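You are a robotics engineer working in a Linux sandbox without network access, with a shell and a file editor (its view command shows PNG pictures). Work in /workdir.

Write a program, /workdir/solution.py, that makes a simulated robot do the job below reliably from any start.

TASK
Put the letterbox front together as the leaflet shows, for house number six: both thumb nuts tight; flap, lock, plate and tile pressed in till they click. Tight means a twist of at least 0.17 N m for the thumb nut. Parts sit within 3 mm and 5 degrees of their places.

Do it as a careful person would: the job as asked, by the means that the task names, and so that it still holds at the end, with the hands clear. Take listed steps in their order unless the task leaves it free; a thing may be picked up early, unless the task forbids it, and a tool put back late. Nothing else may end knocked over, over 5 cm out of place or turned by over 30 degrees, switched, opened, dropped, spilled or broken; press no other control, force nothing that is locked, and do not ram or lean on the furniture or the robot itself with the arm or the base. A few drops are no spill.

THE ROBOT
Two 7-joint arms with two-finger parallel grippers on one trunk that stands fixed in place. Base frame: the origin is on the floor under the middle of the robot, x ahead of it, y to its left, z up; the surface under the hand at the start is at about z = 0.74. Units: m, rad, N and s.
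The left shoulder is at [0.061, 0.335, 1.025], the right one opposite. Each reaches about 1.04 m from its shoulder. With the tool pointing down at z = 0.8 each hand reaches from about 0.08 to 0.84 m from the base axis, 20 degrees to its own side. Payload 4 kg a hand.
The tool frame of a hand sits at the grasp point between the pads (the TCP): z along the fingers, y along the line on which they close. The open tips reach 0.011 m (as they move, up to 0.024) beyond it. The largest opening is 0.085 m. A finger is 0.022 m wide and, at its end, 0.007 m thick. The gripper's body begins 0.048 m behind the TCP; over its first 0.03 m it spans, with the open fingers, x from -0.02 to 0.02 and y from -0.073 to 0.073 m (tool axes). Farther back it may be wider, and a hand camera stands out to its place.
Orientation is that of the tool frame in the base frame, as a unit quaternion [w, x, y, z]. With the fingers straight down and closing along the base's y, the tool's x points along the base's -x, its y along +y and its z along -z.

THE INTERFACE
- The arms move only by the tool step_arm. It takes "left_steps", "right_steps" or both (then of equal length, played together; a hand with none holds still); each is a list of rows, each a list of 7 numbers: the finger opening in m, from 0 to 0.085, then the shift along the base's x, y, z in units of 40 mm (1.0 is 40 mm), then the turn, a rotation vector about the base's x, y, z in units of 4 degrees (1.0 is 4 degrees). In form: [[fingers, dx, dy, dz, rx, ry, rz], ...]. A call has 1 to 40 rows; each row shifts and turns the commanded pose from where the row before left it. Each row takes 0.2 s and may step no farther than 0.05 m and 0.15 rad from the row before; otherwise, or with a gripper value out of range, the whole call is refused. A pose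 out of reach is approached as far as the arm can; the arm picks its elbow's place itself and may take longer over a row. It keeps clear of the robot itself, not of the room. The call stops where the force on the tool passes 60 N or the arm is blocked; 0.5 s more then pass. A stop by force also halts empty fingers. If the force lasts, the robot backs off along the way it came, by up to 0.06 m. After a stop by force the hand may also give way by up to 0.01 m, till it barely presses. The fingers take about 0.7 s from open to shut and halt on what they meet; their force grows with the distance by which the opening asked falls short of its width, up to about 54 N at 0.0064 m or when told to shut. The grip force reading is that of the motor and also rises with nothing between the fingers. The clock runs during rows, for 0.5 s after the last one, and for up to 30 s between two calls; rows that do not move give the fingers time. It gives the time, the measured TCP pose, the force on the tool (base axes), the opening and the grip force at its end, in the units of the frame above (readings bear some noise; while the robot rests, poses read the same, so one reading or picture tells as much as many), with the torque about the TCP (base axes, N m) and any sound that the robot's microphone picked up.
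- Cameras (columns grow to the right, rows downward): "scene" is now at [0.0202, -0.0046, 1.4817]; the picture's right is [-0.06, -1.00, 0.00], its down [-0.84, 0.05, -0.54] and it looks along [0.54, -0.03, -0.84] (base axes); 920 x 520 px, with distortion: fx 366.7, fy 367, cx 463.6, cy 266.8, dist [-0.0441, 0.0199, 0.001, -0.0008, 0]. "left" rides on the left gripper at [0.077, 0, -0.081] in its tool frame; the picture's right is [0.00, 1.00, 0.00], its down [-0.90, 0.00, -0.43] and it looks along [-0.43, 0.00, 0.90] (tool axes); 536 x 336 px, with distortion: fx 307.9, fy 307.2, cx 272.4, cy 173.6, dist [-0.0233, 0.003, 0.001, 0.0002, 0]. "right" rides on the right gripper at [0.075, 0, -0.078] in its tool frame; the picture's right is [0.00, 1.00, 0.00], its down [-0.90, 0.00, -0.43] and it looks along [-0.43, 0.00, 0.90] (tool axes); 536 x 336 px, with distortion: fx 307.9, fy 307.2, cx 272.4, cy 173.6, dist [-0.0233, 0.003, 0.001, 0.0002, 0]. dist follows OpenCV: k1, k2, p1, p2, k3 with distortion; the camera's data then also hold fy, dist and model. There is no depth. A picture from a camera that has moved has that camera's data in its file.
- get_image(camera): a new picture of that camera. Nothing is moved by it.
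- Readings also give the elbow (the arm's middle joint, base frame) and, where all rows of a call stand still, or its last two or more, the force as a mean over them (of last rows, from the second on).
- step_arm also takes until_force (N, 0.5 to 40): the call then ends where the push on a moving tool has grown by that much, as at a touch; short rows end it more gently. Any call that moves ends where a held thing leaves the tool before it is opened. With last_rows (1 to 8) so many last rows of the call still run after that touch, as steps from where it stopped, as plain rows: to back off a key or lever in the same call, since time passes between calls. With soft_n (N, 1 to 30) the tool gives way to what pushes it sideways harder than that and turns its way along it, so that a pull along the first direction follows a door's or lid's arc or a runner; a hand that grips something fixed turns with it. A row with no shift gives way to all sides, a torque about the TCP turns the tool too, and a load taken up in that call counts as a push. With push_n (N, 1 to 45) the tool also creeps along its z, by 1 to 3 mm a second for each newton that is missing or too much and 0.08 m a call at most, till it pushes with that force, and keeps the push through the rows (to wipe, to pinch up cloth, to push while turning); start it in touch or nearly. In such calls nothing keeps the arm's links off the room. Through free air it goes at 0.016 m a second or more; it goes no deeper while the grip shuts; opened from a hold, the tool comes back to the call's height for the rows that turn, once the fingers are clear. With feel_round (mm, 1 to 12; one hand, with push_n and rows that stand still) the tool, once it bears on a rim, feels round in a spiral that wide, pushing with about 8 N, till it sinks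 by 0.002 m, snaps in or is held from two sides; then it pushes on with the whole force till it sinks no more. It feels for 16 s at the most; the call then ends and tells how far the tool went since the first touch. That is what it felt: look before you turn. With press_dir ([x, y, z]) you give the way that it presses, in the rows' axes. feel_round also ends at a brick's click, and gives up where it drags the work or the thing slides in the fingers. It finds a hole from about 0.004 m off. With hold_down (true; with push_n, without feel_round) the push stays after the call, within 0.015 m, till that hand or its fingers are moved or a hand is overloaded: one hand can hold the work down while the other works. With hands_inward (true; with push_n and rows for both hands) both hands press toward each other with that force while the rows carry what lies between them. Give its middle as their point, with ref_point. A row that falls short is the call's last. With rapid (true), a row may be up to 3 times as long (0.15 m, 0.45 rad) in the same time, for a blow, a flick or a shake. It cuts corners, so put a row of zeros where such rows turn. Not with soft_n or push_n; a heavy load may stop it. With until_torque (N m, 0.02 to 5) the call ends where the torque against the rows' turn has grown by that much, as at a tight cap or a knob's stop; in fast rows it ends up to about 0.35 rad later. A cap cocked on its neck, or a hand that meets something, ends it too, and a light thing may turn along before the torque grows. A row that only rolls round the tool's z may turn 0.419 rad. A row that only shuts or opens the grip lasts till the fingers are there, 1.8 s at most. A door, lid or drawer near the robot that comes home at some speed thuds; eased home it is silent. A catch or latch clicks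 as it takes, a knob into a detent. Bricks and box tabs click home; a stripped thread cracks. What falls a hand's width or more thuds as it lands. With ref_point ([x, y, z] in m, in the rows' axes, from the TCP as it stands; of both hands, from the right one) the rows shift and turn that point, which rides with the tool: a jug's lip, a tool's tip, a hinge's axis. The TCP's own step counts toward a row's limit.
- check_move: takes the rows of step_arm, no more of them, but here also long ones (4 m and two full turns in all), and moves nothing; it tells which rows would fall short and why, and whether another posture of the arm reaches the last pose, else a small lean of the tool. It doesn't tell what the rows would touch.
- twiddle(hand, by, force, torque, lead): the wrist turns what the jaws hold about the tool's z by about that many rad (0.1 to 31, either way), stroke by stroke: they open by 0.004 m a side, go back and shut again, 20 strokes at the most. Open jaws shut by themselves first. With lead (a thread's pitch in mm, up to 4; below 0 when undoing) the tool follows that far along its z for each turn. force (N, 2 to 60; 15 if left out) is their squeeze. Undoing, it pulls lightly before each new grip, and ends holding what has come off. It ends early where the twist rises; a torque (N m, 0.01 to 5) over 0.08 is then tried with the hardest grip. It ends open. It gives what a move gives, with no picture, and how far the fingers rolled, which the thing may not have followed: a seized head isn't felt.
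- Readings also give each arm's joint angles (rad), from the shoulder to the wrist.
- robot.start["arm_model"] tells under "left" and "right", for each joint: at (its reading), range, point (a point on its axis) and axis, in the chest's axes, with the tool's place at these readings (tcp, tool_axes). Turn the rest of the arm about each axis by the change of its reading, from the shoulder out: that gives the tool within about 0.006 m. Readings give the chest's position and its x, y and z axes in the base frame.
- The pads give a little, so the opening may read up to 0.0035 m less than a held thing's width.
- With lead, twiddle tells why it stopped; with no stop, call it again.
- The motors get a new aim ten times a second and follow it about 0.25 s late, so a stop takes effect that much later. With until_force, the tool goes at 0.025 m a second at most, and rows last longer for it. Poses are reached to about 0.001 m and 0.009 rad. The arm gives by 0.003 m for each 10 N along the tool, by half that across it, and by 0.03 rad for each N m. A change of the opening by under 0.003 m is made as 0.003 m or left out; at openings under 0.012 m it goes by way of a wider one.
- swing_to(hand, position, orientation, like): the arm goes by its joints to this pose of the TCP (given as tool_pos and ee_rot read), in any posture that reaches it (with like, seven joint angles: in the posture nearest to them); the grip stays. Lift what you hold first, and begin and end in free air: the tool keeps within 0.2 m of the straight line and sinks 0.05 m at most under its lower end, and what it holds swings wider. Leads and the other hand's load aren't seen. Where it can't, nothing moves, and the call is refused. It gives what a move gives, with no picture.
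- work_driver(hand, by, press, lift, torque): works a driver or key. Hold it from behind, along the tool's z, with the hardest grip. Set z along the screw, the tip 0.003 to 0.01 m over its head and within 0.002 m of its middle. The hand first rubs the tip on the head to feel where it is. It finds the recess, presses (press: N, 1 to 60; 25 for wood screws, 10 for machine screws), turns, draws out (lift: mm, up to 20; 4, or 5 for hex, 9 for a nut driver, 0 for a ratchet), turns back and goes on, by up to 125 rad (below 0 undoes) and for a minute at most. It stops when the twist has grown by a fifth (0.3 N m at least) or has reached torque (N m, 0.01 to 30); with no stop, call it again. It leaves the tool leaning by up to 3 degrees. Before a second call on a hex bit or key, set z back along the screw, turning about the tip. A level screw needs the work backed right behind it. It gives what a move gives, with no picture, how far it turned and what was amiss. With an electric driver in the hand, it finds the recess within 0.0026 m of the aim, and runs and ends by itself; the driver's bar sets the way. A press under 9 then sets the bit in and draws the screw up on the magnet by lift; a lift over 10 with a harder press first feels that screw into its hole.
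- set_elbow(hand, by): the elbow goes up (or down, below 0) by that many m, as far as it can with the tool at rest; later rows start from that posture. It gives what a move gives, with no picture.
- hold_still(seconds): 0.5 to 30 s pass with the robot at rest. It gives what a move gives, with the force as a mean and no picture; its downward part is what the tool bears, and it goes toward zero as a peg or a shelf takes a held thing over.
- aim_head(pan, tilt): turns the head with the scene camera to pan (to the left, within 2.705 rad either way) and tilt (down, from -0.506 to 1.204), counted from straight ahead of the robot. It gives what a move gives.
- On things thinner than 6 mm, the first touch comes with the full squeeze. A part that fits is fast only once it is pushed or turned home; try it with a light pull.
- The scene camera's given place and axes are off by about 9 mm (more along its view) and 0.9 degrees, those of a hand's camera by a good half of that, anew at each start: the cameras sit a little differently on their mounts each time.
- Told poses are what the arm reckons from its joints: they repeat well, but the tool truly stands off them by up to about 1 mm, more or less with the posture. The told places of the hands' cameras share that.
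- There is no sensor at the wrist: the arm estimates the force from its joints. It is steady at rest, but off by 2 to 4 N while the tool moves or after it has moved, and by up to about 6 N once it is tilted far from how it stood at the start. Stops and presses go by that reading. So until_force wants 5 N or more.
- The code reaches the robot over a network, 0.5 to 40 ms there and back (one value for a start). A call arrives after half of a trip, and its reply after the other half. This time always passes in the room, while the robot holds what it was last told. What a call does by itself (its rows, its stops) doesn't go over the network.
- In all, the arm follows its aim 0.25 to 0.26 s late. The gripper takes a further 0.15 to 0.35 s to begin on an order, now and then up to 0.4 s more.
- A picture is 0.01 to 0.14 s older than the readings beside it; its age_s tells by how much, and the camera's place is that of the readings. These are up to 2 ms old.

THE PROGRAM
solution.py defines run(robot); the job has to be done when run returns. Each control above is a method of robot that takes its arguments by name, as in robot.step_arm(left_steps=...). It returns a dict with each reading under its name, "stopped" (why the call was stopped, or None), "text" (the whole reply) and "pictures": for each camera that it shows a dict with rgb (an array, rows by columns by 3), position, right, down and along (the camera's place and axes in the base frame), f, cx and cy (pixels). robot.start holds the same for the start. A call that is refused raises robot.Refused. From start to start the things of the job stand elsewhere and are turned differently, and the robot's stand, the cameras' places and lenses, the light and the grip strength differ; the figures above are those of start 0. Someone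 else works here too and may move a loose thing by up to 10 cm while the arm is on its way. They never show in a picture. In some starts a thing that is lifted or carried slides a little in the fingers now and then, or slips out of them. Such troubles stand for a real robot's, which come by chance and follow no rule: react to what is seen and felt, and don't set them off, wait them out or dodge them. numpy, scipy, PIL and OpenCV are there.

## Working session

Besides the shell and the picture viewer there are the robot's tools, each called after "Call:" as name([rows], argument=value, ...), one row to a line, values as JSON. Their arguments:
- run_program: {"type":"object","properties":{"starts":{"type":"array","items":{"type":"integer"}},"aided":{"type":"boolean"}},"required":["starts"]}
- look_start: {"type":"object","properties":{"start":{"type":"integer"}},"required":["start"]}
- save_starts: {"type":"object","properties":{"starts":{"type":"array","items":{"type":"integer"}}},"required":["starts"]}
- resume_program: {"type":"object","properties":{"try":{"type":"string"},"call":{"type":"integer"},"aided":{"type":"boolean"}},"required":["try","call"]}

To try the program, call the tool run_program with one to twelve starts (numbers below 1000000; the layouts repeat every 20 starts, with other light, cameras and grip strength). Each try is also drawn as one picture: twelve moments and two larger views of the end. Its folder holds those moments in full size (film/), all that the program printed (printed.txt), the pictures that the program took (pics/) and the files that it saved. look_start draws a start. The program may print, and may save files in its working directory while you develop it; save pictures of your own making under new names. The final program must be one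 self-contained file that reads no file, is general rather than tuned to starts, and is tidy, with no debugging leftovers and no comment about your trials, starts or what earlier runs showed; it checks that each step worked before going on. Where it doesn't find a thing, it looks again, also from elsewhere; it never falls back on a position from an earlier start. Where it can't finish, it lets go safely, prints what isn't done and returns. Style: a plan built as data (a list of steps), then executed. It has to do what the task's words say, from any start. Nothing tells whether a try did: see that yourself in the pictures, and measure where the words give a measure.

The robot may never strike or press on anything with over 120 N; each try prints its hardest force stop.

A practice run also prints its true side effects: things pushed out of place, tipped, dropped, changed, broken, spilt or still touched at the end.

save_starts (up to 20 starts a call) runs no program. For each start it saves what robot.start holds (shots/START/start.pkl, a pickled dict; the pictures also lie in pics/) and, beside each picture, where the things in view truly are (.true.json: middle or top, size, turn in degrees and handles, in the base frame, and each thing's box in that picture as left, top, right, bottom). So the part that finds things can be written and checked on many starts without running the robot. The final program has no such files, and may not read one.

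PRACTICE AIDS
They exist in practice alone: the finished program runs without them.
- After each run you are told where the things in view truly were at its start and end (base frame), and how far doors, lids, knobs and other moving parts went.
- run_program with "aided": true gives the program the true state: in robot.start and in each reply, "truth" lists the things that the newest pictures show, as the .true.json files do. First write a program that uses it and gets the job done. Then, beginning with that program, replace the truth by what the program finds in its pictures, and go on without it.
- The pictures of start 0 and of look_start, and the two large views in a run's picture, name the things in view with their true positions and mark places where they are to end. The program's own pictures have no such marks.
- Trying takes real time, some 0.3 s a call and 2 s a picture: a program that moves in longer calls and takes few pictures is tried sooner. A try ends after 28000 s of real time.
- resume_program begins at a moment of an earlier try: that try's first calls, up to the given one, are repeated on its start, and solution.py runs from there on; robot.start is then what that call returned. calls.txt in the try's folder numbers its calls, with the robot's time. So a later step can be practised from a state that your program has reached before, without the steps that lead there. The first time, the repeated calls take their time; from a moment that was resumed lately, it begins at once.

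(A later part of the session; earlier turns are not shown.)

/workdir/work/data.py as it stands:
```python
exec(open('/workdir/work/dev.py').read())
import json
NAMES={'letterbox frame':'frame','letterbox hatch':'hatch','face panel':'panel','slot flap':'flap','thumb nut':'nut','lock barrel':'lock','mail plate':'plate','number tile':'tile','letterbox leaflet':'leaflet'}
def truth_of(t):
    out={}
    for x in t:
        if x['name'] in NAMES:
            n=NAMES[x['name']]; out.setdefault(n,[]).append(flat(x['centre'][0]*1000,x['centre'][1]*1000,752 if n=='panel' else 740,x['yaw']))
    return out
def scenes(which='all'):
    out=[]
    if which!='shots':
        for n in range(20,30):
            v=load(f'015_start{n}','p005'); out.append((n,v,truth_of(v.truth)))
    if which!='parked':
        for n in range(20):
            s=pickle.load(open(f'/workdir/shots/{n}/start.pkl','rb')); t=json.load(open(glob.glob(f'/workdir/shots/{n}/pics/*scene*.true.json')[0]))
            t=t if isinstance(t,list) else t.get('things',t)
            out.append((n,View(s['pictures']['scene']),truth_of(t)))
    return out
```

```bash
cd /workdir; cat src/d_finder.py src/e_arm.py src/f_parts.py
```

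```text
# ---------------------------------------------------------------- finding the parts from afar

AREA = flat(580, 60, TABLE), 460, 620   # the middle and the half sides of what the hands can get at


def ramp(values, start, full):
    return np.clip((values - start) / (full - start), 0, 1).astype(np.float32)


def average(image, boxes, yaw, step):
    """For each place in a picture of the table, its mean over the ground that boxes cover, turned about that place."""
    half = max(norm(np.abs(corners).max(0)[:2]) for corners in boxes)
    x, y = np.meshgrid(span(half, step), span(half, step))
    local = apply(flat(yaw=-yaw), np.stack([x, y, 0 * x], -1))[..., :2]
    mask = np.any([((local >= low[:2]) & (local <= high[:2])).all(-1) for low, high in boxes], 0)
    return np.maximum(cv2.filter2D(image, -1, np.float32(mask / mask.sum()), borderType=cv2.BORDER_CONSTANT), 0)


def fence(length, width, gap, thick=8):
    """Boxes that run round a rectangle at a distance."""
    x, y = (length + thick) / 2 + gap, (width + thick) / 2 + gap
    return [box(i * x, j * y, 2 * x * abs(j) + thick, 2 * y * abs(i) + thick, 0, 0)
            for i, j in ((-1, 0), (1, 0), (0, -1), (0, 1))]


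def cloud(shape, step=8.0):
    """Points all through a shape."""
    boxes = shape.boxes + [box(x, y, across, across, low, high) for x, y, across, low, high in shape.posts]
    grids = [np.stack(np.meshgrid(*(np.linspace(a, b, int((b - a) / step) + 2) for a, b in zip(low, high))), -1)
             for low, high in boxes]
    return np.vstack([grid.reshape(-1, 3) for grid in grids] + [body[::4] for body in shape.bodies])


@dataclass
class Patch:
    """How a thing shows from afar: one material on its face, another all round it."""
    material: str
    face: list
    ground: str
    around: list
    height: float
    period: float = 180.0


PATCHES = {
    "frame": Patch("pale", SHAPES["frame"].boxes, "wood", fence(250, 182, 22), 30, 360),
    "hatch": Patch("pale", [box(0, 0, 208, 96, 0, 0)], "wood", fence(214, 102, 10), 9),
    "panel": Patch("pale", [box(0, 0, 196, 50, 0, 0)], "wood", fence(202, 56, 8), 18),
    "flap": Patch("dark", [box(0, 0, 208, 26, 0, 0)], "wood", fence(214, 30, 6), 6),
    "plate": Patch("blue", [box(0, 0, 48, 24, 0, 0)], "bare", fence(50, 24, 8), 9),
    "tile": Patch("speck", [box(0, 0, 34, 44, 0, 0)], "bare", fence(34, 44, 8), 9),
    "nut": Patch("speck", [box(0, 0, 20, 20, 0, 0)], "bare", fence(24, 24, 6), 11, 5),
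    "lying lock": Patch("brass", [box(0, 0, 20, 16, 0, 0)], "bare", fence(28, 22, 6), 11),
}


class Overview:
    """A picture of the whole table, with a map for each material of how surely the pixels show it."""

    def __init__(self, view):
        self.view = view
        red, green, blue = np.moveaxis(np.log(cv2.GaussianBlur(view.rgb, (0, 0), 0.6) + 8), 2, 0)
        traits = np.dstack([(red + green + blue) / 3, red - green, green - blue])
        ahead = view.plane(traits, flat(500, 50, TABLE), 280, 380, 8).reshape(-1, 3)
        low, high = np.percentile(ahead[:, 1], (60, 90))
        wood = np.median(ahead[(ahead[:, 1] >= low) & (ahead[:, 1] <= high)], 0)
        light, redness, yellowness = np.moveaxis(traits - wood, 2, 0)
        pallor = -redness - yellowness
        sheen = cv2.medianBlur(np.uint8(np.clip(pallor, 0, 0.3) * 800), 41) / 800
        plain, speck = ramp(pallor, 0.12, 0.28), ramp(pallor - sheen, 0.08, 0.22)
        coloured = ramp(yellowness - redness, 0.1, 0.24)

        self.maps = {"wood": 1 - np.maximum(plain, coloured), "bare": 1 - np.maximum((plain + speck) / 2, coloured),
                     "pale": plain * ramp(light, -0.05, 0.2), "dark": plain * ramp(light, 0.15, -0.05),
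                     "speck": speck, "blue": ramp(pallor, 0.45, 0.7),
                     "brass": np.maximum(ramp(yellowness - np.abs(redness), 0.03, 0.12), 0.6 * speck)}
        top = np.uint8((np.abs(redness) < 0.05) & (np.abs(pallor) < 0.1) & (light > -0.3))
        _, labels, facts, _ = cv2.connectedComponentsWithStats(cv2.morphologyEx(top, cv2.MORPH_OPEN, np.ones((5, 5))))
        self.table = self.mask(np.argwhere((labels > 0) & (facts[labels, cv2.CC_STAT_AREA] > 3000))[:, ::-1])

    def mask(self, pixels):
        out = np.zeros(self.view.rgb.shape[:2], np.float32)
        return cv2.fillConvexPoly(out, cv2.convexHull(np.round(pixels).astype(np.int32)), 1.0)

    def level(self, image, height, step):
        middle, half_x, half_y = AREA
        return self.view.plane(image, raised(middle, height), half_x, half_y, step)

    def spot(self, name, step=3.0):
        """The pose on the table at which a thing matches best, and how well it does, from 0 to 1."""
        patch, (middle, half_x, half_y) = PATCHES[name], AREA
        face, around = (self.level(self.maps[key], patch.height, step) for key in (patch.material, patch.ground))
        best = middle, 0.0
        for yaw in np.arange(0, patch.period, 5):
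            sides = [average(around, [side], yaw, step) for side in patch.around]
            match = average(face, patch.face, yaw, step) * np.sqrt(np.prod(sides, 0))
            _, merit, _, (column, row) = cv2.minMaxLoc(match)
            if merit > best[1]:
                best = middle @ flat(span(half_x, step)[column], span(half_y, step)[row], 0, yaw), merit
        return best

    def blot(self, name, at):
        """Paints a thing that has been found over with bare table."""
        covered = cv2.dilate(self.mask(self.view.project(apply(at, cloud(SHAPES[name])))), np.ones((7, 7))) > 0
        for key, values in self.maps.items():
            values[covered] = key in ("wood", "bare")

    def clutter(self, step=10.0):
        """Points that may lie within the things not painted over, and points beyond the table's edge.

        The tallest things are leaflets, which lean back.
        """
        middle, half_x, half_y = AREA
        layers = [self.level(self.maps["wood"], height, step) < 0.1 for height in np.arange(0, 280, step)]
        table = self.level(cv2.erode(self.table, np.ones((13, 13))), 0, step) > 0.5
        solid = np.logical_and.accumulate([table & layer for layer in layers])
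        layer, row, column = np.nonzero(solid)
        points = apply(middle, np.c_[span(half_x, step)[column], span(half_y, step)[row], layer * step])
        points[:, :2] += unit(points[:, :2]) * (0.45 * step * layer * solid[-1, row, column])[:, None]
        row, column = np.nonzero(~table)
        return np.vstack([points, apply(middle, np.c_[span(half_x, step)[column], span(half_y, step)[row], 0 * row - 12])])


# ---------------------------------------------------------------- the arms

class Failed(Exception):
    """A step did not work."""


class Link:
    """The robot, its newest readings and the number of clicks that it has heard."""

    def __init__(self, robot):
        self.robot = robot
        self.readings = dict(robot.start)
        self.clicks = 0

    def call(self, control, **arguments):
        try:
            reply = getattr(self.robot, control)(**arguments)
        except self.robot.Refused as refusal:
            raise Failed(f"{control} was refused: {refusal}") from None
        self.readings.update(reply)
        self.clicks += any(line.startswith("heard") and ("snap" in line or "click" in line)
                           for line in reply["text"].splitlines())
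        return reply

    def picture(self, camera):
        return self.call("get_image", camera=camera)["pictures"][camera]


class Arm:
    UPPER, FORE, HAND = 421.0, 314.0, 309.0     # from the shoulder to the elbow, the wrist and the TCP
    EASY = 715.0                                # the elbow keeps some bend with the wrist this far out

    def __init__(self, link, name):
        self.link, self.name = link, name
        self.side = 1 if name == "left" else -1
        self.shoulder = np.array([61.0, 335.0 * self.side, 1025.0])
        self.home = flat(300, 480 * self.side, 1080, -90 * self.side) @ DOWN
        self.opening = min(self.width, 85.0)
        self.mount = inv(self.tool) @ View(link.robot.start["pictures"][name]).told
        self.fix = None     # the mounting error of its camera
        self.aim = None     # where it was last told to go
        self.load = None

    def reading(self, what):
        return np.array(self.link.readings[f"{self.name}_{what}"], float)

    @property
    def tool(self):
        out = pose(self.reading("tool_pos") * 1000)
        out[:3, :3] = Rotation.from_quat(np.roll(self.reading("ee_rot"), -1)).as_matrix()
        return out

    @property
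    def width(self):
        return float(self.reading("width")) * 1000

    def look(self):
        view = View(self.link.picture(self.name), np.eye(4) if self.fix is None else self.fix)
        view.tool = view.told @ inv(self.mount)
        view.fingers = [(finger_shape(self.width), view.tool)]
        return view

    def bearing(self, at):
        return np.degrees(np.arctan2(*(at[:2, 3] - self.shoulder[:2])[::-1]))

    def winding(self, at):
        """How far the last joint is turned from its middle with the tool at a pose."""
        return wrap(yaw_of(at) - self.bearing(at) - 180)

    def stretch(self, at):
        return norm(apply(at, (0, 0, -self.HAND)) - self.shoulder)

    def bend(self, at):
        """How far the wrist is bent inward with the tool at a pose and the elbow up; at 0 it flips over."""
        way = apply(at, (0, 0, -self.HAND)) - self.shoulder
        far = norm(way)
        dip = np.arccos(np.clip((self.FORE ** 2 + far ** 2 - self.UPPER ** 2) / (2 * self.FORE * far), -1, 1))
        return np.degrees(np.arctan2(-at[2, 2], unit(way[:2]) @ at[:2, 2]) - dip + np.arcsin(way[2] / far))

    def eased(self, at, pivot):
        """A pose leant about a point toward the shoulder, just so far that the arm gets there easily."""
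        axis = apply(flat(yaw=self.bearing(pose(pivot))), (0, -1, 0))
        for lean in range(0, 45, 2):
            out = pose(pivot, axis * lean) @ pose(-pivot) @ at
            if self.stretch(out) <= self.EASY:
                break
        return out

    def route(self, goals, step=35.0, sweep=7.5):
        """Poses, a row apart, through the goals; the wrist turns the way that keeps it off its stops."""
        here = self.tool
        if self.aim is not None and max(apart(self.aim, here)) > 3:
            here = self.aim
        joint = -self.side * np.degrees(self.reading("joint angles")[6])
        winding = joint + wrap(self.winding(here) - joint)
        poses = [here]
        for goal in goals:
            spin = wrap(yaw_of(goal) - yaw_of(here))
            wound = winding + spin - (self.bearing(goal) - self.bearing(here))
            if abs(wound) > (195 if abs(spin) < 45 else 180):
                spin, wound = spin + wrap(wound) - wound, wrap(wound)
            upright = flat(yaw=-yaw_of(here)) @ here
            lean = turn_of(flat(yaw=-yaw_of(goal)) @ goal @ inv(upright))
            shift = goal[:3, 3] - here[:3, 3]
            count = int(np.ceil(max(norm(shift) / step, np.hypot(spin, norm(lean)) / sweep, 1e-6)))
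            for part in np.arange(1, count + 1) / count:
                between = flat(yaw=yaw_of(here) + spin * part) @ pose(turn=lean * part) @ upright
                between[:3, 3] = here[:3, 3] + shift * part
                poses.append(between)
            here, winding = goal, wound
        return poses

    def row(self, shift=(0, 0, 0), turn=(0, 0, 0)):
        return [self.opening / 1000, *(float(v) / 40 for v in shift), *(float(v) / 4 for v in turn)]

    def rows(self, poses):
        return [self.row(two[:3, 3] - one[:3, 3], turn_of(two @ inv(one))) for one, two in zip(poses, poses[1:])]

    def reaches(self, *goals):
        rows = self.rows(self.route(goals, 200, 45))
        return "fall short" not in self.link.call("check_move", **{self.name + "_steps": rows})["text"]

    def play(self, rows, **options):
        """Plays rows and tells why they were stopped, if they were."""
        for first in range(0, len(rows), 40):
            stopped = self.link.call("step_arm", **{self.name + "_steps": rows[first:first + 40]}, **options)["stopped"]
            if stopped:
                self.aim = None
                return stopped
        return None

    def move(self, *goals, step=35.0, **options):
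        rows = self.rows(self.route(goals, step)) + [self.row()]
        self.aim = goals[-1]
        return self.play(rows, **options)

    def go(self, *goals, step=35.0):
        stopped = self.move(*goals, step=step)
        if stopped or max(apart(self.tool, goals[-1])) > 10:
            raise Failed(f"the {self.name} hand did not get there: {stopped or 'out of reach'}")

    def lift(self, height):
        self.go(raised(self.tool, height), step=15)

    def lower(self, goal):
        """Goes gently to a pose, and tells whether it met something on the way."""
        return bool(self.move(goal, step=3, until_force=6))

    def settle(self, goal, lever=20.0):
        """Nudges the tool till what lies up to `lever` from it is where it should be."""
        self.aim = None
        for _ in range(3):
            shift, turn = goal[:3, 3] - self.tool[:3, 3], turn_of(goal @ inv(self.tool))
            if norm(shift[:2]) < 0.4 and abs(np.radians(turn[2])) * lever < 0.4 and abs(shift[2]) < 0.8:
                return
            self.play([self.row(0.6 * shift, 0.6 * turn), self.row()])

    def grip(self, opening):
        self.opening = float(np.clip(opening, 0, 85))
        self.play([self.row()])

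    def use(self, control, **arguments):
        """Runs one of the robot's own routines with this hand."""
        self.aim = None
        return self.link.call(control, hand=self.name, **arguments)

    def swing_home(self):
        """Goes aside by the joints, into the posture with the elbow up, or else straight."""
        bearing, winding = np.radians(self.bearing(self.home)), np.radians(self.winding(self.home))
        like = np.array([-self.side * bearing, 0.3, 0.0, 1.5, 0.0, 1.3, -self.side * winding])
        quaternion = np.roll(Rotation.from_matrix(self.home[:3, :3]).as_quat(), 1)
        try:
            self.use("swing_to", position=(self.home[:3, 3] / 1000).tolist(), orientation=quaternion.tolist(),
                     like=like.tolist())
        except Failed:
            self.go(self.home)


# ---------------------------------------------------------------- how the parts are handled

def marks(z, rings=(), paths=()):
    """Points along rings (x, y, diameter) and along paths of x-y pairs, at a height."""
    points = [ring(x, y, across, z, 48)[0][:, :2] for x, y, across in rings]
    points += [np.linspace(one, two, 20) for path in paths for one, two in zip(path, path[1:])]
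    return np.insert(np.vstack(points), 2, z, axis=1)


SIX = marks(15, [(0, -7, 15.6)], [[(-8, -6), (-7, 3), (-3, 10.5), (5, 15)]])
MAIL = marks(15, [(2.1, -2.2, 7.4), (12.9, 6.1, 0)],
             [[(-18.7, -6.3), (-18.7, 6.3), (-12.6, -2.2), (-6.5, 6.3), (-6.5, -6.3)],
              [(6.5, 1.5), (6.5, -6.3)], [(12.9, 1.5), (12.9, -6.3)], [(18.9, 6.5), (18.9, -6.3)]])
ANY_WAY = tuple(range(0, 360, 30))


@dataclass
class Part:
    width: float                # between the pads, which close along its y
    tips: tuple                 # where the finger tips hold it
    rim: float                  # how high over its seat it meets the rim of its hole
    sunk: float                 # it is in its hole when it stands no higher than this
    top: float = 0.0            # where it is pressed
    spins: tuple = (0,)         # the turns that leave it as good as the same
    rest: float = 0.0           # how high over the table it waits
    marks: np.ndarray = None    # points that tell which way round it lies
    ink: float = -1.0           # whether they are lighter or darker than the rest of it


PARTS = {
    "flap": Part(12, (0, 0, 8), rim=8, sunk=4, top=21, spins=(0, 180)),
    "hatch": Part(12.5, (0, 42, 9.5), rim=8, sunk=2.5, marks=marks(8.7, [(3, -20, k) for k in (2, 8, 14)])),
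    "panel": Part(56, (0, 0, 1.5), rim=17, sunk=3, rest=12, marks=marks(8, [(3, -8, k) for k in (2, 8, 14)])),
    "nut": Part(24.5, (0, 0, 2), rim=9, sunk=7.6, spins=ANY_WAY),
    "lock": Part(22.5, (0, 0, 19), rim=16.5, sunk=13, top=29, spins=ANY_WAY),
    "plate": Part(24, (0, 0, 5), rim=3.5, sunk=2.1, top=15, marks=MAIL, ink=1.0),
    "tile": Part(44, (0, 0, 5), rim=3.5, sunk=2.1, top=15, marks=SIX),
}


@dataclass(eq=False)
class Thing:
    """A part where it lies, or, in the hand, where it sits in the tool's frame."""
    kind: str
    at: np.ndarray
    lying: bool = False     # a lock on its side

    @property
    def shape_name(self):
        return "lying lock" if self.lying else self.kind

    @property
    def shape(self):
        return SHAPES[self.shape_name]

    @property
    def own(self):
        """The pose of the frame in which it stands upright."""
        return self.at @ LOCK_LIES if self.lying else self.at


@dataclass
class Grip:
    at: np.ndarray      # the tool's pose in the thing's frame
    width: float
    cost: float = 0.0


def pinch(tips, width, yaw=0.0, lean=0.0):
    """The tool's pose with the finger tips at a point; leant, with their lower corners at its height."""
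    tips = np.add(tips, (0, 0, 11 * abs(np.sin(np.radians(lean)))))
    return flat(*tips, yaw) @ pose(turn=(0, lean, 0)) @ flat(z=tip_reach(width)) @ DOWN


def pinches(tips, width, yaws, leans=(0,)):
    return [Grip(pinch(tips, width, yaw, lean), width, abs(lean) / 4) for yaw in yaws for lean in leans]


def grips(thing):
    """The ways to take a thing so that it can be fitted."""
    part = PARTS[thing.kind]
    if thing.lying:
        head, back = apply(LOCK_LIES, (0, 0, 22.5)), flat(z=tip_reach(part.width) - 4) @ DOWN
        return [Grip(flat(*head, yaw) @ pose(turn=(0, lean, 0)) @ back, part.width, cost)
                for yaw, lean, cost in ((180, 45, 0), (180, 55, 0.3), (180, 35, 0.5), (0, -30, 2))]
    if len(part.spins) > 2:
        return pinches(part.tips, part.width, part.spins)
    return pinches(part.tips, part.width, (0, 180), (0, -8, 8, -16, 16))


def handles(thing):
    """The ways to take a thing so that it can be moved about on the table."""
    if thing.kind == "frame":
        return pinches((0, 20, 36), PARTS["hatch"].width, (0, 180), (0, -15, 15))
    if thing.lying:
        return pinches((apply(LOCK_LIES, (0, 0, 22.5))[0], 0, 5), PARTS["lock"].width, (0, 180), (0, -20, 20))
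    if thing.kind == "hatch":
        return grips(thing) + [grip for x, y, across, low, _ in STUDS
                               for grip in pinches((x, y, low + 2), across, ANY_WAY, (0, -15, 15, -30, 30))]
    part = PARTS[thing.kind]
    return pinches(part.tips, part.width, ANY_WAY if len(part.spins) > 2 else (0, 180), (0, -15, 15, -30, 30))


def likeness(view, kind, at):
    """How well the marks of a part show where they should, up to 1."""
    part = PARTS[kind]
    half_x, half_y, z = np.abs(part.marks).max(0) + (3, 3, 0)
    face = np.log(np.maximum(view.plane(view.tone.mean(2), at @ flat(z=z), half_x, half_y, 0.5), 0) + 5)
    gaps = cKDTree(part.marks[:, :2]).query(np.stack(np.meshgrid(span(half_x, 0.5), span(half_y, 0.5)), -1))[0]
    return part.ink * np.nan_to_num(np.corrcoef(face.ravel(), np.exp(-(gaps.ravel() / 2.2) ** 2))[0, 1])


def keyway(view, lock):
    """By how much the keyway of an upright lock is turned from the y of a pose, and how dark it is."""
    face = np.log(view.plane(view.tone.mean(2), lock @ flat(z=29), 10, 10, 0.25) + 5).astype(np.float32)
    best = 0.0, 0.0
    for yaw in np.arange(-90, 90, 1.0):
        slot, sides = (average(face, [box(x, 0, 1.3, 8, 0, 0) for x in places], yaw, 0.25)[30:-30, 30:-30]
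                       for places in ((0,), (-2.4, 2.4)))
        best = max(best, ((sides - slot).max(), yaw))
    return best[::-1]


def hand_balls(opening):
    """The hand and the wrist as balls in the tool's frame: x, y, z, radius."""
    tip, inner = tip_reach(opening), opening / 2
    pairs = [(6, inner + 4, tip - 6, 6), (-6, inner + 4, tip - 6, 6), (0, inner + 8, tip - 22, 12),
             (0, inner + 16, tip - 48, 20), (0, inner + 5, -65, 24), (70, 22, -88, 24), (52, 22, -150, 30)]
    return np.array([(x, side * y, z, radius) for x, y, z, radius in pairs for side in (-1, 1)]
                    + [(0, 0, z, 46) for z in range(-110, -330, -40)], float)
```

```bash
cd /workdir; cat src/g_bench.py
```

```text
# ---------------------------------------------------------------- the bench: what is where, and moving about it

class Bench:
    MARGIN = 20.0

    def __init__(self, robot):
        self.link = Link(robot)
        self.arms = [Arm(self.link, name) for name in HANDS]
        self.arm = None                 # the one at work; the others are parked
        self.frame = None
        self.fitted = {}                # the parts on the frame by their names, with their poses in it
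        self.loose = []
        self.clutter = np.zeros((0, 3))

    def place_of(self, name):
        return self.frame if name == "frame" else self.frame @ self.fitted[name].at

    # ---- keeping clear

    def obstacles(self, but=None):
        things = [thing for thing in self.loose if thing is not but]
        if but is None or but.kind != "frame":
            things += [Thing("frame", self.frame)]
            things += [Thing(thing.kind, self.place_of(name)) for name, thing in self.fitted.items()]
        return cKDTree(np.vstack([self.clutter] + [apply(thing.at, cloud(thing.shape)) for thing in things]))

    def gaps(self, tree, poses, balls):
        """For each ball the least room that it has, up to the margin, with the tool at these poses."""
        middles = np.stack([apply(at, balls[:, :3]) for at in poses])
        room = np.minimum(tree.query(middles, distance_upper_bound=80)[0], middles[..., 2] - TABLE + 12)
        return np.minimum(room.min(0) - balls[:, 3], self.MARGIN)

    def effort(self, tree, arm, at, opening):
        """How awkward a pose of the tool is."""
        cramped = self.MARGIN - self.gaps(tree, [at], hand_balls(opening))
        stretch = arm.stretch(at)
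        strains = (abs(arm.winding(at)) - 90) / 45, (stretch - 690) / 15, (abs(arm.bend(at) - 58) - 40) / 4
        return ((np.maximum(strains, 0) ** 2).sum() + stretch / 400 + (cramped ** 2).sum() / 200
                + 0.6 * (arm is not self.arm))

    def choose(self, options, limit=np.inf):
        """Of options (cost, arm, poses, ...) the cheapest whose poses are in reach, if any; its arm is then at work."""
        for option in sorted(options, key=lambda option: option[0])[:8]:
            cost, arm, poses = option[:3]
            if cost < limit:
                self.work_with(arm)
                if arm.reaches(*poses):
                    note("chose", arm.name, cost, [(round(arm.winding(at)), round(arm.stretch(at)), round(arm.bend(at))) for at in poses])
                    return option
        return None

    def nearest(self, ways, opening):
        """Of several ways, each a list of the tool's poses, the easiest for either hand, which is then at work."""
        tree = self.obstacles()
        choice = self.choose([(sum(self.effort(tree, arm, at, opening) + tilt_of(at @ DOWN) / 10 for at in way)
                               + abs(arm.winding(way[0]) - arm.winding(arm.tool)) / 360, arm, way)
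                              for arm in self.arms for way in ways(arm)])
        if not choice:
            raise Failed("no hand can get there")
        self.arm.opening = opening
        return choice[2]

    def travel(self, goal):
        """Takes the hand at work to a pose by the lowest way that is clear."""
        arm, tree = self.arm, self.obstacles()
        balls = hand_balls(max(arm.opening, arm.width))
        if arm.load:
            points = apply(arm.load.at, cloud(arm.load.shape, 20))
            balls = np.vstack([balls, np.c_[points, np.zeros(len(points))]])
        ends = arm.tool, goal
        needed = self.gaps(tree, ends, balls) - 3
        levels = min(at[2, 3] for at in ends) + np.array([0, 20, 45, 75, 110, 150, 200, 260])
        ways = [[raised(at, max(0, level - at[2, 3])) for at in ends] + [goal] for level in levels]
        arm.go(*min(ways, key=lambda way: np.maximum(needed - self.gaps(tree, arm.route(way, 15), balls), 0).max()))

    def park(self):
        if self.arm:
            self.travel(self.arm.home)
            self.arm.swing_home()
        self.arm = None

    def work_with(self, arm):
        if arm is not self.arm:
            self.park()
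            self.arm = arm

    def clear_view(self):
        """Lifts both hands from where they start and swings them aside."""
        for arm in self.arms:
            arm.move(raised(arm.tool, max(0, 1100 - arm.tool[2, 3])))
        for arm in self.arms:
            arm.swing_home()

    # ---- looking

    def vantage(self, at, height, yaws):
        """Takes a hand to where its camera looks down on a pose, and gives the picture."""
        goals = [flat(*at[:3, 3], yaw_of(at) + yaw) @ flat(-35, 0, height) @ DOWN for yaw in yaws]
        self.travel(*self.nearest(lambda arm: [[arm.eased(goal, at[:3, 3])] for goal in goals], 85.0))
        return self.arm.look()

    def survey(self, kinds):
        """Finds the frame and the loose parts of these kinds with the head camera, and the frame exactly by hand."""
        self.park()
        self.link.call("aim_head", pan=0.0, tilt=0.95)
        overview = Overview(View(self.link.picture("scene")))
        frame, merit = overview.spot("frame")
        if merit < 0.4:
            raise Failed("the frame is not to be seen")
        overview.blot("frame", frame)
        if self.fitted and abs(wrap(yaw_of(frame) - yaw_of(self.frame))) > 90:
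            frame = frame @ flat(yaw=180)
        self.frame, self.loose = frame, []
        for kind in sorted(kinds, key=[name.split()[-1] for name in PATCHES].index):
            thing = Thing(kind, np.eye(4), kind == "lock")
            at, merit = overview.spot(thing.shape_name)
            note("spot", kind, at, merit)
            if merit > 0.48:
                thing.at = raised(at, PARTS[kind].rest)
                overview.blot(thing.shape_name, thing.at)
                self.loose.append(thing)
        self.clutter = overview.clutter()

        self.measure_frame()
        error = pose(self.frame[:3, 3] - frame[:3, 3])
        self.clutter = apply(error, self.clutter)
        for thing in self.loose:
            thing.at = error @ thing.at

    def measure_frame(self):
        """Measures the frame; a hand that has not done so yet learns from it how its camera sits."""
        for arm in self.arms[::-1]:
            if arm.fix is None:
                self.learn_camera(arm)
        view = self.vantage(self.frame, 190, ANY_WAY)
        at, share = locate(view, SHAPES["frame"], self.frame, LYING, 36, 6)
        note("frame", at, share)
        if share < 0.45:
            raise Failed("the frame is not where the head camera saw it")
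        self.frame = flat(*at[:2, 3], TABLE, yaw_of(at))

    def learn_camera(self, arm):
        self.work_with(arm)
        arm.opening = 85.0
        at, views, poses = self.frame, [], []
        for winding, height, radius in ((90, 200, 45), (90, 105, 10), (-90, 105, 40), (-90, 200, 10)):
            yaw = arm.bearing(self.frame) + 180 + winding * arm.side
            self.travel(arm.eased(flat(*at[:2, 3], TABLE, yaw) @ flat(-25, 0, height) @ DOWN, at[:3, 3]))
            view = arm.look()
            at, _ = locate(view, SHAPES["frame"], flat(*at[:3, 3], yaw_of(at)), FREE, radius, 3 if views else 6,
                           span(4 if views else 20, 4))
            at, share = refine(view, SHAPES["frame"], at, FREE)
            note("calib", at, share)
            if share < 0.6:
                raise Failed("the frame is not where the head camera saw it")
            views.append(view)
            poses.append(at)
        fix, at, error = calibrate(views, SHAPES["frame"], poses)
        note("fix", fix[:3, 3], turn_of(fix), at, error)
        if error > 2.5:
            raise Failed("the frame did not stay where it was")
        arm.fix, self.frame = fix, at

    def sight(self, view, thing, radius, turn, yaws=(0,)):
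        """Finds a thing in a hand camera's picture, near where it is thought to lie and turned by one of the yaws."""
        marked = len(yaws) > 1 and PARTS[thing.kind].marks is not None
        fits = [locate(view.by_hue() if thing.shape.bodies else view, thing.shape, thing.at @ flat(yaw=yaw), LYING,
                       radius, 0 if thing.kind == "nut" else turn) for yaw in yaws]
        merits = [min(share, likeness(view, thing.kind, at)) if marked else share for at, share in fits]
        note("sight", thing.kind, fits[np.argmax(merits)][0], np.array([share for _, share in fits]) * 100, np.array(merits) * 100, radius)
        if max(merits) < 0.4:
            raise Failed(f"the {thing.kind} is not where it was")
        thing.at = fits[np.argmax(merits)][0]

    def inspect(self, kind):
        """Looks closely at a loose part of a kind, and tells how it lies."""
        thing = next((thing for thing in self.loose if thing.kind == kind), None)
        if thing is None:
            raise Failed(f"no {kind} is to be seen")
        if np.ptp(cloud(thing.shape)[:, 0]) > 100:
            self.sight(self.vantage(thing.at, 150, (0, 180)), thing, 24, 6, (0, 180))
        else:
            self.sight(self.vantage(thing.at, 125, ANY_WAY), thing, 24, 45, (0,) if kind == "nut" else (0, 90, 180, 270))
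        return thing
```

```bash
cd /workdir; cat src/h_job.py; cat work/dbg.py; cat work/mk.sh
```

```text
# ---------------------------------------------------------------- the job

AWKWARD, HARD = 16.0, 40.0              # efforts that are worth avoiding, and that are too great
IN_HAND = (1, 0.3, 3, 0.2, 0.5, 0.3)    # the pads let a part slide along them, hardly more


class Job(Bench):

    def seat_of(self, step):
        return self.place_of(step.base) @ step.seat

    # ---- taking and leaving

    def carries(self, tree, step, thing):
        """The ways to take a thing to its seat: cost, arm, the tool's poses on the way, the grip, the spin."""
        part, seat = PARTS[step.kind], self.seat_of(step)
        options = []
        for arm, grip in itertools.product(self.arms, grips(thing)):
            pick = thing.at @ grip.at
            cost = grip.cost + self.effort(tree, arm, pick, grip.width + 14)
            for spin in part.spins if cost < HARD else ():
                put = seat @ flat(z=part.sunk, yaw=spin) @ inv(thing.own) @ pick
                extra = abs(arm.winding(put) - arm.winding(pick)) / 200 + (step.kind == "lock" and spin % 180 > 0)
                options.append((cost + extra + self.effort(tree, arm, put, grip.width + 8), arm,
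                                [raised(pick, 30), pick, raised(put, 45), put], grip, spin))
        return options

    def grasp(self, thing, grip):
        arm = self.arm
        arm.opening = min(85.0, grip.width + 14)
        self.travel(raised(thing.at @ grip.at, 28))
        before = thing.at
        self.sight(arm.look(), thing, 8, 4)
        if thing.kind == "nut":
            thing.at = flat(*thing.at[:3, 3], yaw_of(before))
        goal = thing.at @ grip.at
        arm.go(raised(goal, 22))
        if arm.lower(goal):
            raise Failed(f"the fingers met something over the {thing.kind}")
        arm.settle(goal)
        arm.grip(0)
        if abs(arm.width - grip.width) > 2.5:
            raise Failed(f"the fingers did not close on the {thing.kind}")

    def shift(self, thing, trouble, distances, turns):
        """Moves a thing to a near, free place on the table at which `trouble(its pose)` is less, if there is one."""
        tree, points = self.obstacles(thing), cloud(thing.shape, 15)

        def room(poses):
            return tree.query(np.vstack([apply(at, points) for at in poses]), distance_upper_bound=30)[0].min()

        needed, now = min(11.0, room([thing.at]) - 2), trouble(thing.at)
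        starts = sorted(((grip.cost + self.effort(tree, arm, thing.at @ grip.at, grip.width + 14), arm, grip)
                         for arm, grip in itertools.product(self.arms, handles(thing))), key=lambda start: start[0])
        options, least = [], now
        for distance in distances:
            for heading, turn in itertools.product(ANY_WAY if distance else (0,), turns):
                ahead = apply(flat(yaw=heading), (distance, 0, 0))
                way = [pose(ahead * part) @ thing.at @ flat(yaw=turn * part) for part in np.linspace(0, 1, 9)]
                later = trouble(way[-1]) if room(way[-1:]) > needed else now
                hops = (1, 50) if later < now - 4 else ()
                hop = next((hop for hop in hops if room([raised(at, hop) for at in way]) > needed), None)
                for cost, arm, grip in starts[:8] if hop else ():
                    poses = [raised(at, hop) @ grip.at for at in way[::4]] + [way[-1] @ grip.at]
                    if abs(arm.winding(poses[0]) + turn) < 180:
                        cost += later + hop / 10 + distance / 50 + self.effort(tree, arm, poses[-1], grip.width + 14)
                        options.append((cost, arm, poses, grip, way[-1]))
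                        least = min(least, later)
            if least < AWKWARD - 4:
                break
        choice = self.choose(options, 2 * HARD)
        if choice:
            _, arm, poses, grip, target = choice
            self.grasp(thing, grip)
            arm.go(*poses[:-1], step=12)
            arm.lower(poses[-1])
            arm.grip(grip.width + 14)
            arm.lift(45)
            thing.at = target
        return bool(choice)

    def draw_frame_near(self, step):
        """Slides the frame a little, if a hand could not stand upright over each of the studs."""
        def trouble(frame):
            places = [frame @ flat(x, -34, 73) @ DOWN for x in (-86, 86)]
            return max(0, max(min(arm.stretch(at) for arm in self.arms) for at in places) - 705)

        if trouble(self.frame) > AWKWARD:
            thing = Thing("frame", self.frame)
            if self.shift(thing, trouble, (20, 30, 40), (0,)):
                self.frame = thing.at
                self.measure_frame()

    def fetch(self, step):
        """Takes a step's part up, after moving it to a better place if need be, and gives the spin to fit it with."""
        thing = self.inspect(step.kind)
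        tree = self.obstacles(thing)

        def trouble(at):
            options = self.carries(tree, step, Thing(thing.kind, at, thing.lying))
            return min((option[0] for option in options), default=HARD)

        note("direct", trouble(thing.at))
        turns = (0,) if thing.kind == "nut" else range(-150, 151, 30)
        if trouble(thing.at) > AWKWARD and self.shift(thing, trouble, (0, 40, 80, 130, 200), turns):
            thing = self.inspect(step.kind)
        choice = self.choose(self.carries(tree, step, thing), HARD)
        if not choice:
            raise Failed(f"no hand can take the {step.kind} to its place")
        _, arm, _, grip, spin = choice
        self.grasp(thing, grip)
        view = arm.look()
        if thing.lying:
            thing.at = flat(*thing.at[:3, 3], yaw_of(view.tool @ inv(grip.at)))
        at, share = refine(view, thing.shape, thing.at, LYING[:5] + (0.1,) if thing.shape.bodies else LYING)
        note("gripped", thing.kind, at, share, "offset", inv(view.tool @ inv(grip.at)) @ at)
        self.loose.remove(thing)
        arm.load = Thing(thing.kind, inv(view.tool) @ at, thing.lying)
        self.origin, self.seen = at, inv(view.tool) @ refine(view, thing.shape, at, IN_HAND)[0]
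        arm.lift(30)
        return spin

    def check_load(self):
        """Looks at what the hand holds, follows it if it has slid, and gives the picture."""
        arm, load = self.arm, self.arm.load
        if abs(arm.width - PARTS[load.kind].width) > 3:
            raise Failed(f"the {load.kind} slipped out of the fingers")
        view = arm.look()
        before = view.tool @ self.seen
        at, share = max((refine(view, load.shape, raised(before, -drop), IN_HAND) for drop in (0, 2, 4, 6, 9, 12)),
                        key=lambda result: result[1] - 0.02 * apart(result[0], before)[0])
        note("held", load.kind, inv(before) @ at, share)
        if share > 0.45 and apart(at, before)[0] > 1.6:
            slid = inv(view.tool) @ at @ inv(self.seen)
            load.at, self.seen = slid @ load.at, slid @ self.seen
            note("SLID", slid[:3, 3])
        return view

    def release(self):
        arm = self.arm
        arm.grip(PARTS[arm.load.kind].width + 8)
        arm.load = None
        arm.lift(45)

    def put_back(self):
        """Lays what the hand holds down where it was taken from."""
        arm, load = self.arm, self.arm.load
        goal = self.origin @ inv(load.at)
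        self.travel(raised(goal, 30))
        arm.lower(raised(goal, -2))
        self.loose.append(Thing(load.kind, arm.tool @ load.at, load.lying))
        self.release()

    def let_go(self):
        """Frees the hand at work after a mishap."""
        arm = self.arm
        try:
            if arm and arm.load and arm.width > PARTS[arm.load.kind].width - 3:
                self.put_back()
        except Failed:
            pass
        if arm and arm.opening == 0:
            note("letting go", arm.tool, arm.load and arm.tool @ arm.load.at)
            arm.load = None
            arm.grip(arm.width + 10)
            arm.move(raised(arm.tool, 70))
            arm.look()

    # ---- fitting

    def measure_base(self, view, step):
        """Takes the frame's place anew from what the picture shows of the part that is to carry a step's part."""
        name = "panel" if step.base == "panel" else "frame"
        load = self.arm.load
        others = [(load.shape, view.tool @ load.at)] if load else []
        others += [(thing.shape, self.place_of(key)) for key, thing in self.fitted.items() if key != name]
        known = self.place_of(name)
        at, share = locate(view, SHAPES[name], known, LYING, 5, 1, others=others)
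        note("base", name, at, share)
        if share < 0.4:
            raise Failed("the frame is not where it was")
        self.frame = flat(*at[:2, 3], known[2, 3], yaw_of(at)) @ inv(known) @ self.frame

    def height(self, step):
        """How high the held part stands over its seat."""
        return (inv(self.seat_of(step)) @ self.arm.tool @ self.arm.load.own)[2, 3]

    def land(self, step, spin):
        """Brings the held part down into its hole, and tells whether it went in."""
        arm, part = self.arm, PARTS[step.kind]

        def over(height):
            return self.seat_of(step) @ flat(z=height, yaw=spin) @ inv(arm.load.own)

        high = over(TABLE + 85 - self.seat_of(step)[2, 3])
        if step.base == "panel":
            for goal in (lambda: high, lambda: over(part.rim + 9)):
                self.travel(goal())
                self.measure_base(self.check_load(), step)
        else:
            ahead = pose(65 * unit(high[:3, 0] * (1, 1, 0))) @ high
            self.travel(arm.eased(ahead, ahead[:3, 3]))
            self.measure_base(self.check_load(), step)
            self.travel(over(part.rim + 9))
            self.check_load()
        arm.settle(over(part.rim + 6), np.ptp(cloud(SHAPES[step.kind])[:, 0]) / 2)
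        arm.lower(raised(arm.tool, -part.rim - 10))
        note("landed", self.height(step), inv(self.seat_of(step)) @ arm.tool @ arm.load.own)
        if self.height(step) > part.sunk:
            arm.play([arm.row()] * 3, push_n=12, feel_round=3, press_dir=[0, 0, -1])
            arm.aim = None
            note("felt", self.height(step), inv(self.seat_of(step)) @ arm.tool @ arm.load.own)
        return self.height(step) < part.sunk + 0.7

    def push(self, clicks):
        """Pushes down harder and harder till a click is heard, eases off, and tells whether it was."""
        arm, touch = self.arm, self.arm.tool
        idle = arm.reading("ft_force")[2]
        for depth in np.arange(4, 28, 2.5):
            if self.link.clicks > clicks or arm.reading("ft_force")[2] > 48 or arm.move(raised(touch, -depth)):
                break
        note("pushed", idle, arm.reading("ft_force"), arm.tool[2, 3] - touch[2, 3], self.link.clicks - clicks)
        arm.move(flat(z=arm.tool[2, 3] - touch[2, 3]) @ touch)
        return self.link.clicks > clicks

    def put(self, step):
        """Fetches a step's part and leaves it in its hole."""
        spin = self.fetch(step)
        arm = self.arm
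        self.clicks = self.link.clicks
        for _ in range(3):
            if self.land(step, spin):
                break
            arm.lift(15)
        else:
            raise Failed(f"the {step.kind} does not go in")
        if PARTS[step.kind].top and not arm.load.lying:
            self.push(self.clicks)
        self.fitted[step.name] = Thing(step.kind, inv(self.frame) @ self.seat_of(step))
        if step.kind != "nut":
            self.release()

    def tighten(self, step):
        """Runs the nut down its stud till it is tight."""
        part = PARTS["nut"]
        if not self.arm.load:
            self.measure_base(self.vantage(self.seat_of(step), 110, ANY_WAY), step)
            nut = raised(self.seat_of(step), 4)
            goal, = self.nearest(lambda arm: [[nut @ grip.at] for grip in grips(Thing("nut", nut))], part.width + 12)
            self.travel(raised(goal, 30))
            self.arm.lower(goal)
            self.arm.settle(goal)
        arm, tight = self.arm, False
        arm.load = None
        for _ in range(5):
            reply = arm.use("twiddle", by=20.0, force=20, torque=0.28, lead=1.0)
            note("twiddled", [l[:60] for l in reply["text"].splitlines() if l.startswith(("stopped", "fingers"))], arm.tool[2, 3] - self.seat_of(step)[2, 3])
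            tight = "rose to the torque" in reply["text"]
            if "stopped:" in reply["text"]:
                break
        arm.grip(part.width + 12)
        arm.lift(45)
        if not tight:
            raise Failed(f"the {step.name} did not get tight")

    def turn_keyway(self, step):
        """Turns the lock, which stands in its hole, till its keyway runs as in the leaflet."""
        part = PARTS["lock"]
        for _ in range(4):
            view = self.vantage(raised(self.seat_of(step), 8), 80, ANY_WAY)
            self.measure_base(view, step)
            lock = raised(self.seat_of(step), 9)
            error, depth = keyway(view, lock)
            note("keyway", error, depth)
            if abs(error) < 1.6:
                return
            start, end = self.nearest(lambda arm: [[lock @ pinch(part.tips, part.width, yaw + turn) for turn in (error, 0)]
                                                   for yaw in ANY_WAY], part.width + 12)
            arm = self.arm
            self.travel(raised(start, 25))
            arm.lower(start)
            arm.settle(start)
            arm.grip(part.width - 2)
            arm.go(end)
            arm.grip(part.width + 12)
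            arm.lift(40)

    def press(self, step):
        """Presses a part in with the shut fingers, unless it has clicked already."""
        if self.link.clicks > self.clicks:
            return
        part = PARTS[step.kind]
        top = self.seat_of(step) @ flat(z=part.top)
        goal, = self.nearest(lambda arm: [[arm.eased(top @ pinch((0, 0, 0), 0, yaw), top[:3, 3])] for yaw in ANY_WAY], 0.0)
        arm = self.arm
        self.travel(raised(goal, part.sunk + 12))
        arm.settle(raised(goal, part.sunk + 8))
        arm.lower(raised(goal, -4))
        clicked = self.push(self.clicks)
        arm.lift(40)
        if not clicked:
            raise Failed(f"the {step.kind} did not click")

    def confirm(self, step):
        """Looks whether a step's part sits in its place."""
        long = step.base != "panel"
        view = self.vantage(self.seat_of(step), 150 if long else 110, (0, 180) if long else ANY_WAY)
        self.measure_base(view, step)
        seat, thing = self.seat_of(step), self.fitted[step.name]
        others = [(other.shape, self.place_of(key)) for key, other in self.fitted.items() if other is not thing]
        at, share = locate(view, thing.shape, seat, LYING, 4, 0, others=others)
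        note("confirm", step.name, inv(seat) @ at, share, likeness(view, step.kind, at) if PARTS[step.kind].marks is not None else None)
        if step.kind == "panel":
            thing.at = inv(self.frame) @ flat(*at[:2, 3], seat[2, 3], yaw_of(at))


@dataclass
class Step:
    name: str
    kind: str
    base: str           # what carries it
    seat: np.ndarray    # its pose on that
    actions: tuple


LAY = Job.put, Job.confirm
CLICK = Job.put, Job.press, Job.confirm
SCREW = Job.put, Job.tighten, Job.confirm
PLAN = [
    Step("flap", "flap", "frame", flat(0, 58, 26), CLICK),
    Step("hatch", "hatch", "frame", flat(0, -22, 26), LAY),
    Step("panel", "panel", "hatch", flat(0, -12, 9), LAY + (Job.draw_frame_near,)),
    Step("left nut", "nut", "panel", flat(-86, 0, 8), SCREW),
    Step("right nut", "nut", "panel", flat(86, 0, 8), SCREW),
    Step("lock", "lock", "panel", flat(3, -8, -8.3), (Job.put, Job.turn_keyway, Job.press, Job.confirm)),
    Step("plate", "plate", "panel", flat(-41, 8, 5), CLICK),
    Step("tile", "tile", "panel", flat(46, 0, 5), CLICK),
]
TRIES = 4


def carry_out(job, step):
    """Does a step, looking over the table anew after each mishap. Gives the reason if it cannot."""
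    reason, done = None, 0
    for _ in range(TRIES):
        try:
            if reason or job.frame is None:
                job.survey([other.kind for other in PLAN if other.name not in job.fitted])
            for action in step.actions[done if step.name in job.fitted else 0:]:
                action(job, step)
                done = step.actions.index(action) + 1
            return None
        except Failed as failure:
            reason = str(failure)
            note("FAILED", step.name, reason)
            job.let_go()
    return reason


def run(robot):
    job = Job(robot)
    job.clear_view()
    for index, step in enumerate(PLAN):
        note("STEP", step.name)
        reason = carry_out(job, step)
        if reason:
            print(f"Not done: {', '.join(rest.name for rest in PLAN[index:])} ({reason}).")
            break
    try:
        job.park()
    except Failed as failure:
        print(f"The hands are not parked ({failure}).")


# ---- debug layer
import pickle, time
np.set_printoptions(suppress=True,precision=2,linewidth=220)
def show(at): return np.r_[at[:3,3],turn_of(inv(flat(yaw=yaw_of(at)))@at)[:2],yaw_of(at)].round(2)
def showt(at): return show(at@inv(DOWN))
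_log=open('log.txt','w')
def _fmt(x):
    if isinstance(x,np.ndarray) and x.shape==(4,4): x=show(x)
    if isinstance(x,np.ndarray): return '['+' '.join(f'{v:.1f}' for v in x.ravel())+']'
    return f'{x:.2f}' if isinstance(x,(float,np.floating)) else str(x)
def note(*a):
    s=' '.join(_fmt(x) for x in a); print('#',s,file=_log,flush=True)
    if a[0] in ('FAILED',): print(f'[{Link.n}]',s[:150])
_call=Link.call
KNOWN=('time_s','left_','right_','chest','head pan','left joints allow','right joints allow')
Link.n=0
def _dbg_call(self,control,**a):
    Link.n+=1
    try: r=_call(self,control,**a)
    except Failed as e: print(f'  [{Link.n}] REFUSED',e,file=_log,flush=True); raise
    if control=='get_image':
        pic=dict(r['pictures'][a['camera']]); arm=[x for x in Link.job.arms if x.name==a['camera']]
        pickle.dump(dict(pic=pic,last={k:v for k,v in self.readings.items() if k not in('pictures','truth')},truth=r.get('truth'),hand=a['camera'],fix=arm[0].fix if arm else None,
            state=dict(frame=Link.job.frame,fitted={k:(t.kind,t.at) for k,t in Link.job.fitted.items()},loose=[(t.shape_name,t.at) for t in Link.job.loose],load=(arm[0].load.shape_name,arm[0].load.at) if arm and arm[0].load else None)),open(f'p{Link.n:03d}.pkl','wb'))
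        print(f'  [{Link.n}] picture',a['camera'],file=_log,flush=True)
    elif control=='check_move':
        if 'fall short' in r['text']: print(f'  [{Link.n}] check',r['text'][:200].replace('\n',' '),file=_log,flush=True)
    else:
        h=a.get('hand') or ('left' if 'left_steps' in a else 'right')
        q=r[h+'_ee_rot']; T=pose(np.array(r[h+'_tool_pos'])*1000); T[:3,:3]=Rotation.from_quat(np.roll(q,-1)).as_matrix()
        extra=[l[:130] for l in r['text'].split('\n') if not l.startswith(KNOWN)]
        print(f'  [{Link.n}] {r["time_s"]} {control[:5]} {h[0]}',{k:v for k,v in a.items() if not k.endswith('_steps') and k not in('hand','position','orientation','like')} or '',_fmt(showt(T)),'F',r[h+'_ft_force'],'w',round(r[h+'_width']*1000,1),'j',_fmt(np.array(r[h+'_joint angles'])),extra or '',file=_log,flush=True)
    return r
Link.call=_dbg_call
_init=Bench.__init__
def _dbg_init(self,robot): _init(self,robot); Link.job=self
Bench.__init__=_dbg_init
#!/bin/bash
cd /workdir; cat src/[a-x]_*.py work/dbg.py "$@" > solution.py; python3 -m py_compile solution.py
```

```bash
cd /workdir; cat work/dev.py work/pv.py work/ed.py work/t12.py work/t15.py
```

```text
import sys,pickle,glob,os
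def note(*a): pass
for f in sorted(glob.glob('/workdir/src/[a-x]_*.py')): exec(compile(open(f).read(),f,'exec'))
np.set_printoptions(suppress=True,precision=2,linewidth=200)
def show(at): return np.r_[at[:3,3],turn_of(inv(flat(yaw=yaw_of(at)))@at)[:2],yaw_of(at)].round(2)
def load(run,n,fix=None,hand=None):
    if isinstance(n,int): n='p%03d'%n
    d=pickle.load(open(glob.glob(f'/workdir/runs/{run}*/{n}.pkl')[0],'rb'))
    if fix is None: fix=d.get('fix')
    v=View(d['pic'],np.eye(4) if fix is None else fix); v.last=d['last']; v.truth=d.get('truth'); v.state=d.get('state')
    hand=hand or d.get('hand'); v.hand=hand
    if hand in HANDS:
        q=v.last[hand+'_ee_rot']; T=np.eye(4); T[:3,:3]=Rotation.from_quat(q[1:]+q[:1]).as_matrix(); T[:3,3]=np.array(v.last[hand+'_tool_pos'])*1000
        v.tool=T; v.fingers=[(finger_shape(v.last[hand+'_width']*1000),T)]
    return v
def draw(v,items,z=2,crop=None,others=()):
    im=cv2.resize((255*(np.clip(v.rgb[:,:,::-1],0,255)/255.)**.7).astype(np.uint8),None,fx=z,fy=z,interpolation=cv2.INTER_CUBIC)
    for k,(s,at) in enumerate(items):
        s=SHAPES[s] if isinstance(s,str) else s
        P=outline(v,s,at,others)
        for p in v.project(apply(at,P[:,:3])): cv2.circle(im,tuple(int(k) for k in np.round((p+.5)*z-.5)),1,[(0,0,255),(0,255,0),(255,0,0),(0,255,255)][k%4],-1)
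    if crop is not None:
        c,r=crop; u=np.round(v.project(np.array(c,float))*z).astype(int); R=int(r*z)
        im=np.pad(im,((R,R),(R,R),(0,0)))[max(u[1],0):max(u[1],0)+2*R,max(u[0],0):max(u[0],0)+2*R]
    return im
def sheet(ims,cols,name='a'):
    h=max(i.shape[0] for i in ims); w=max(i.shape[1] for i in ims)
    ims=[np.pad(i,((0,h-i.shape[0]),(0,w-i.shape[1]),(0,0))) for i in ims]
    while len(ims)%cols: ims.append(0*ims[0])
    cv2.imwrite(f'/workdir/work/{name}.png',np.vstack([np.hstack(ims[i:i+cols]) for i in range(0,len(ims),cols)]))
exec(open('/workdir/work/dev.py').read())
run=sys.argv[1]; z=float(sys.argv[2]); cols=int(sys.argv[3]); ims=[]
for n in sys.argv[4:]:
    v=load(run,int(n)); items=[]
    if os.environ.get('O') and v.state and v.hand in HANDS:
        s=v.state
        if s['load']: items.append((s['load'][0],v.tool@s['load'][1]))
        items.append(('panel',s['frame']@s['fitted']['panel'][1]) if 'panel' in s['fitted'] else ('frame',s['frame']))
    im=draw(v,items,z=z); cv2.putText(im,n,(5,20),0,.7,(0,0,255),2); ims.append(im)
sheet(ims,cols)
def sub(f,a,b,n=1):
    f='/workdir/'+f; s=open(f).read(); assert s.count(a)>=1,(f,a); assert n==0 or s.count(a)==n,(f,a,s.count(a)); open(f,'w').write(s.replace(a,b))
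def between(f,a,b,new):
    f='/workdir/'+f; s=open(f).read(); i=s.index(a); j=len(s) if b is None else s.index(b,i); open(f,'w').write(s[:i]+new+s[j:])
# offline planning on all layouts with the true places
exec(open('/workdir/work/data.py').read())
import time
class R:
    class Refused(Exception): pass
Arm.reaches=lambda self,*g: all(self.stretch(a)<734 for a in g)
def fake_grasp(self,thing,grip): print('      slide by',self.arm.name,'grip',show(grip.at@DOWN),grip.width)
Job.grasp=fake_grasp
for f in ('go','grip','lift','lower'): setattr(Arm,f,lambda *a,**k:None)
Job.park=lambda s:None; Job.measure_frame=lambda s:None
for n in map(int,sys.argv[1:]) if sys.argv[1:] else range(20):
    r=R(); r.start=pickle.load(open(f'/workdir/shots/{n}/start.pkl','rb'))
    t=json.load(open(glob.glob(f'/workdir/shots/{n}/pics/*scene*.true.json')[0])); t=truth_of(t if isinstance(t,list) else t.get('things',t))
    job=Job(r)
    if 'frame' not in t: print(n,'no frame'); continue
    job.frame=t['frame'][0]
    job.loose=[Thing(k,at,k=='lock') for k in t if k in PARTS for at in t[k]]
    t0=time.time(); f0=job.frame; out=[]
    if job.frame is not f0: print('      frame moved',show(f0),show(job.frame))
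    for step in PLAN:
        thing=next((x for x in job.loose if x.kind==step.kind),None)
        if thing is not None:
            tree=job.obstacles(thing)
            def trouble(at): return min((o[0] for o in job.carries(tree,step,Thing(thing.kind,at,thing.lying))),default=HARD)
            c=trouble(thing.at); s='%s %.1f'%(step.kind,c)
            if c>AWKWARD:
                a0=thing.at
                turns = (0,) if thing.kind == "nut" else range(-150, 151, 30)
                ok=job.shift(thing,trouble,(0,40,80,130,200),turns); s+='->%.1f'%trouble(thing.at); print('      ',step.kind,ok,show(a0),show(thing.at))
            o=job.choose(job.carries(tree,step,thing),HARD); s+=o[1].name[0] if o else '!!'; out.append(s)
            job.loose.remove(thing)
        job.fitted[step.name]=Thing(step.kind,inv(job.frame)@job.seat_of(step))
        if step.name=="panel": job.draw_frame_near(step); print("      frame moved",show(f0),show(job.frame)) if job.frame is not f0 else 0
    print(n,' '.join(out),'%.1fs'%(time.time()-t0))
# replays the sights of earlier runs with the present code
exec(open('/workdir/work/dev.py').read())
import re,time
def note(*a): print('  ',*[show(x) if getattr(x,'shape',0)==(4,4) else (x.round(0) if isinstance(x,np.ndarray) else x) for x in a])
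for run in sys.argv[1:]:
    L=open(glob.glob(f'/workdir/runs/{run}*/log.txt')[0]).read()
    for n,kind in re.findall(r'\[(\d+)\] picture \w+\n# sight (hatch|panel|plate|tile|lock) .* 24\n',L):
        v=load(run,int(n)); th=[Thing(kind,at,kind=='lock') for k,at in v.state['loose'] if k.endswith(kind)][0]
        t=time.time(); print(run,n,end='')
        try: Bench.sight(None,v,th,*((24,6,(0,180)) if kind in('hatch','panel') else (24,45,(0,90,180,270))))
        except Failed as e: print('     ',e)
        if time.time()-t>3: print('      slow',time.time()-t)
```

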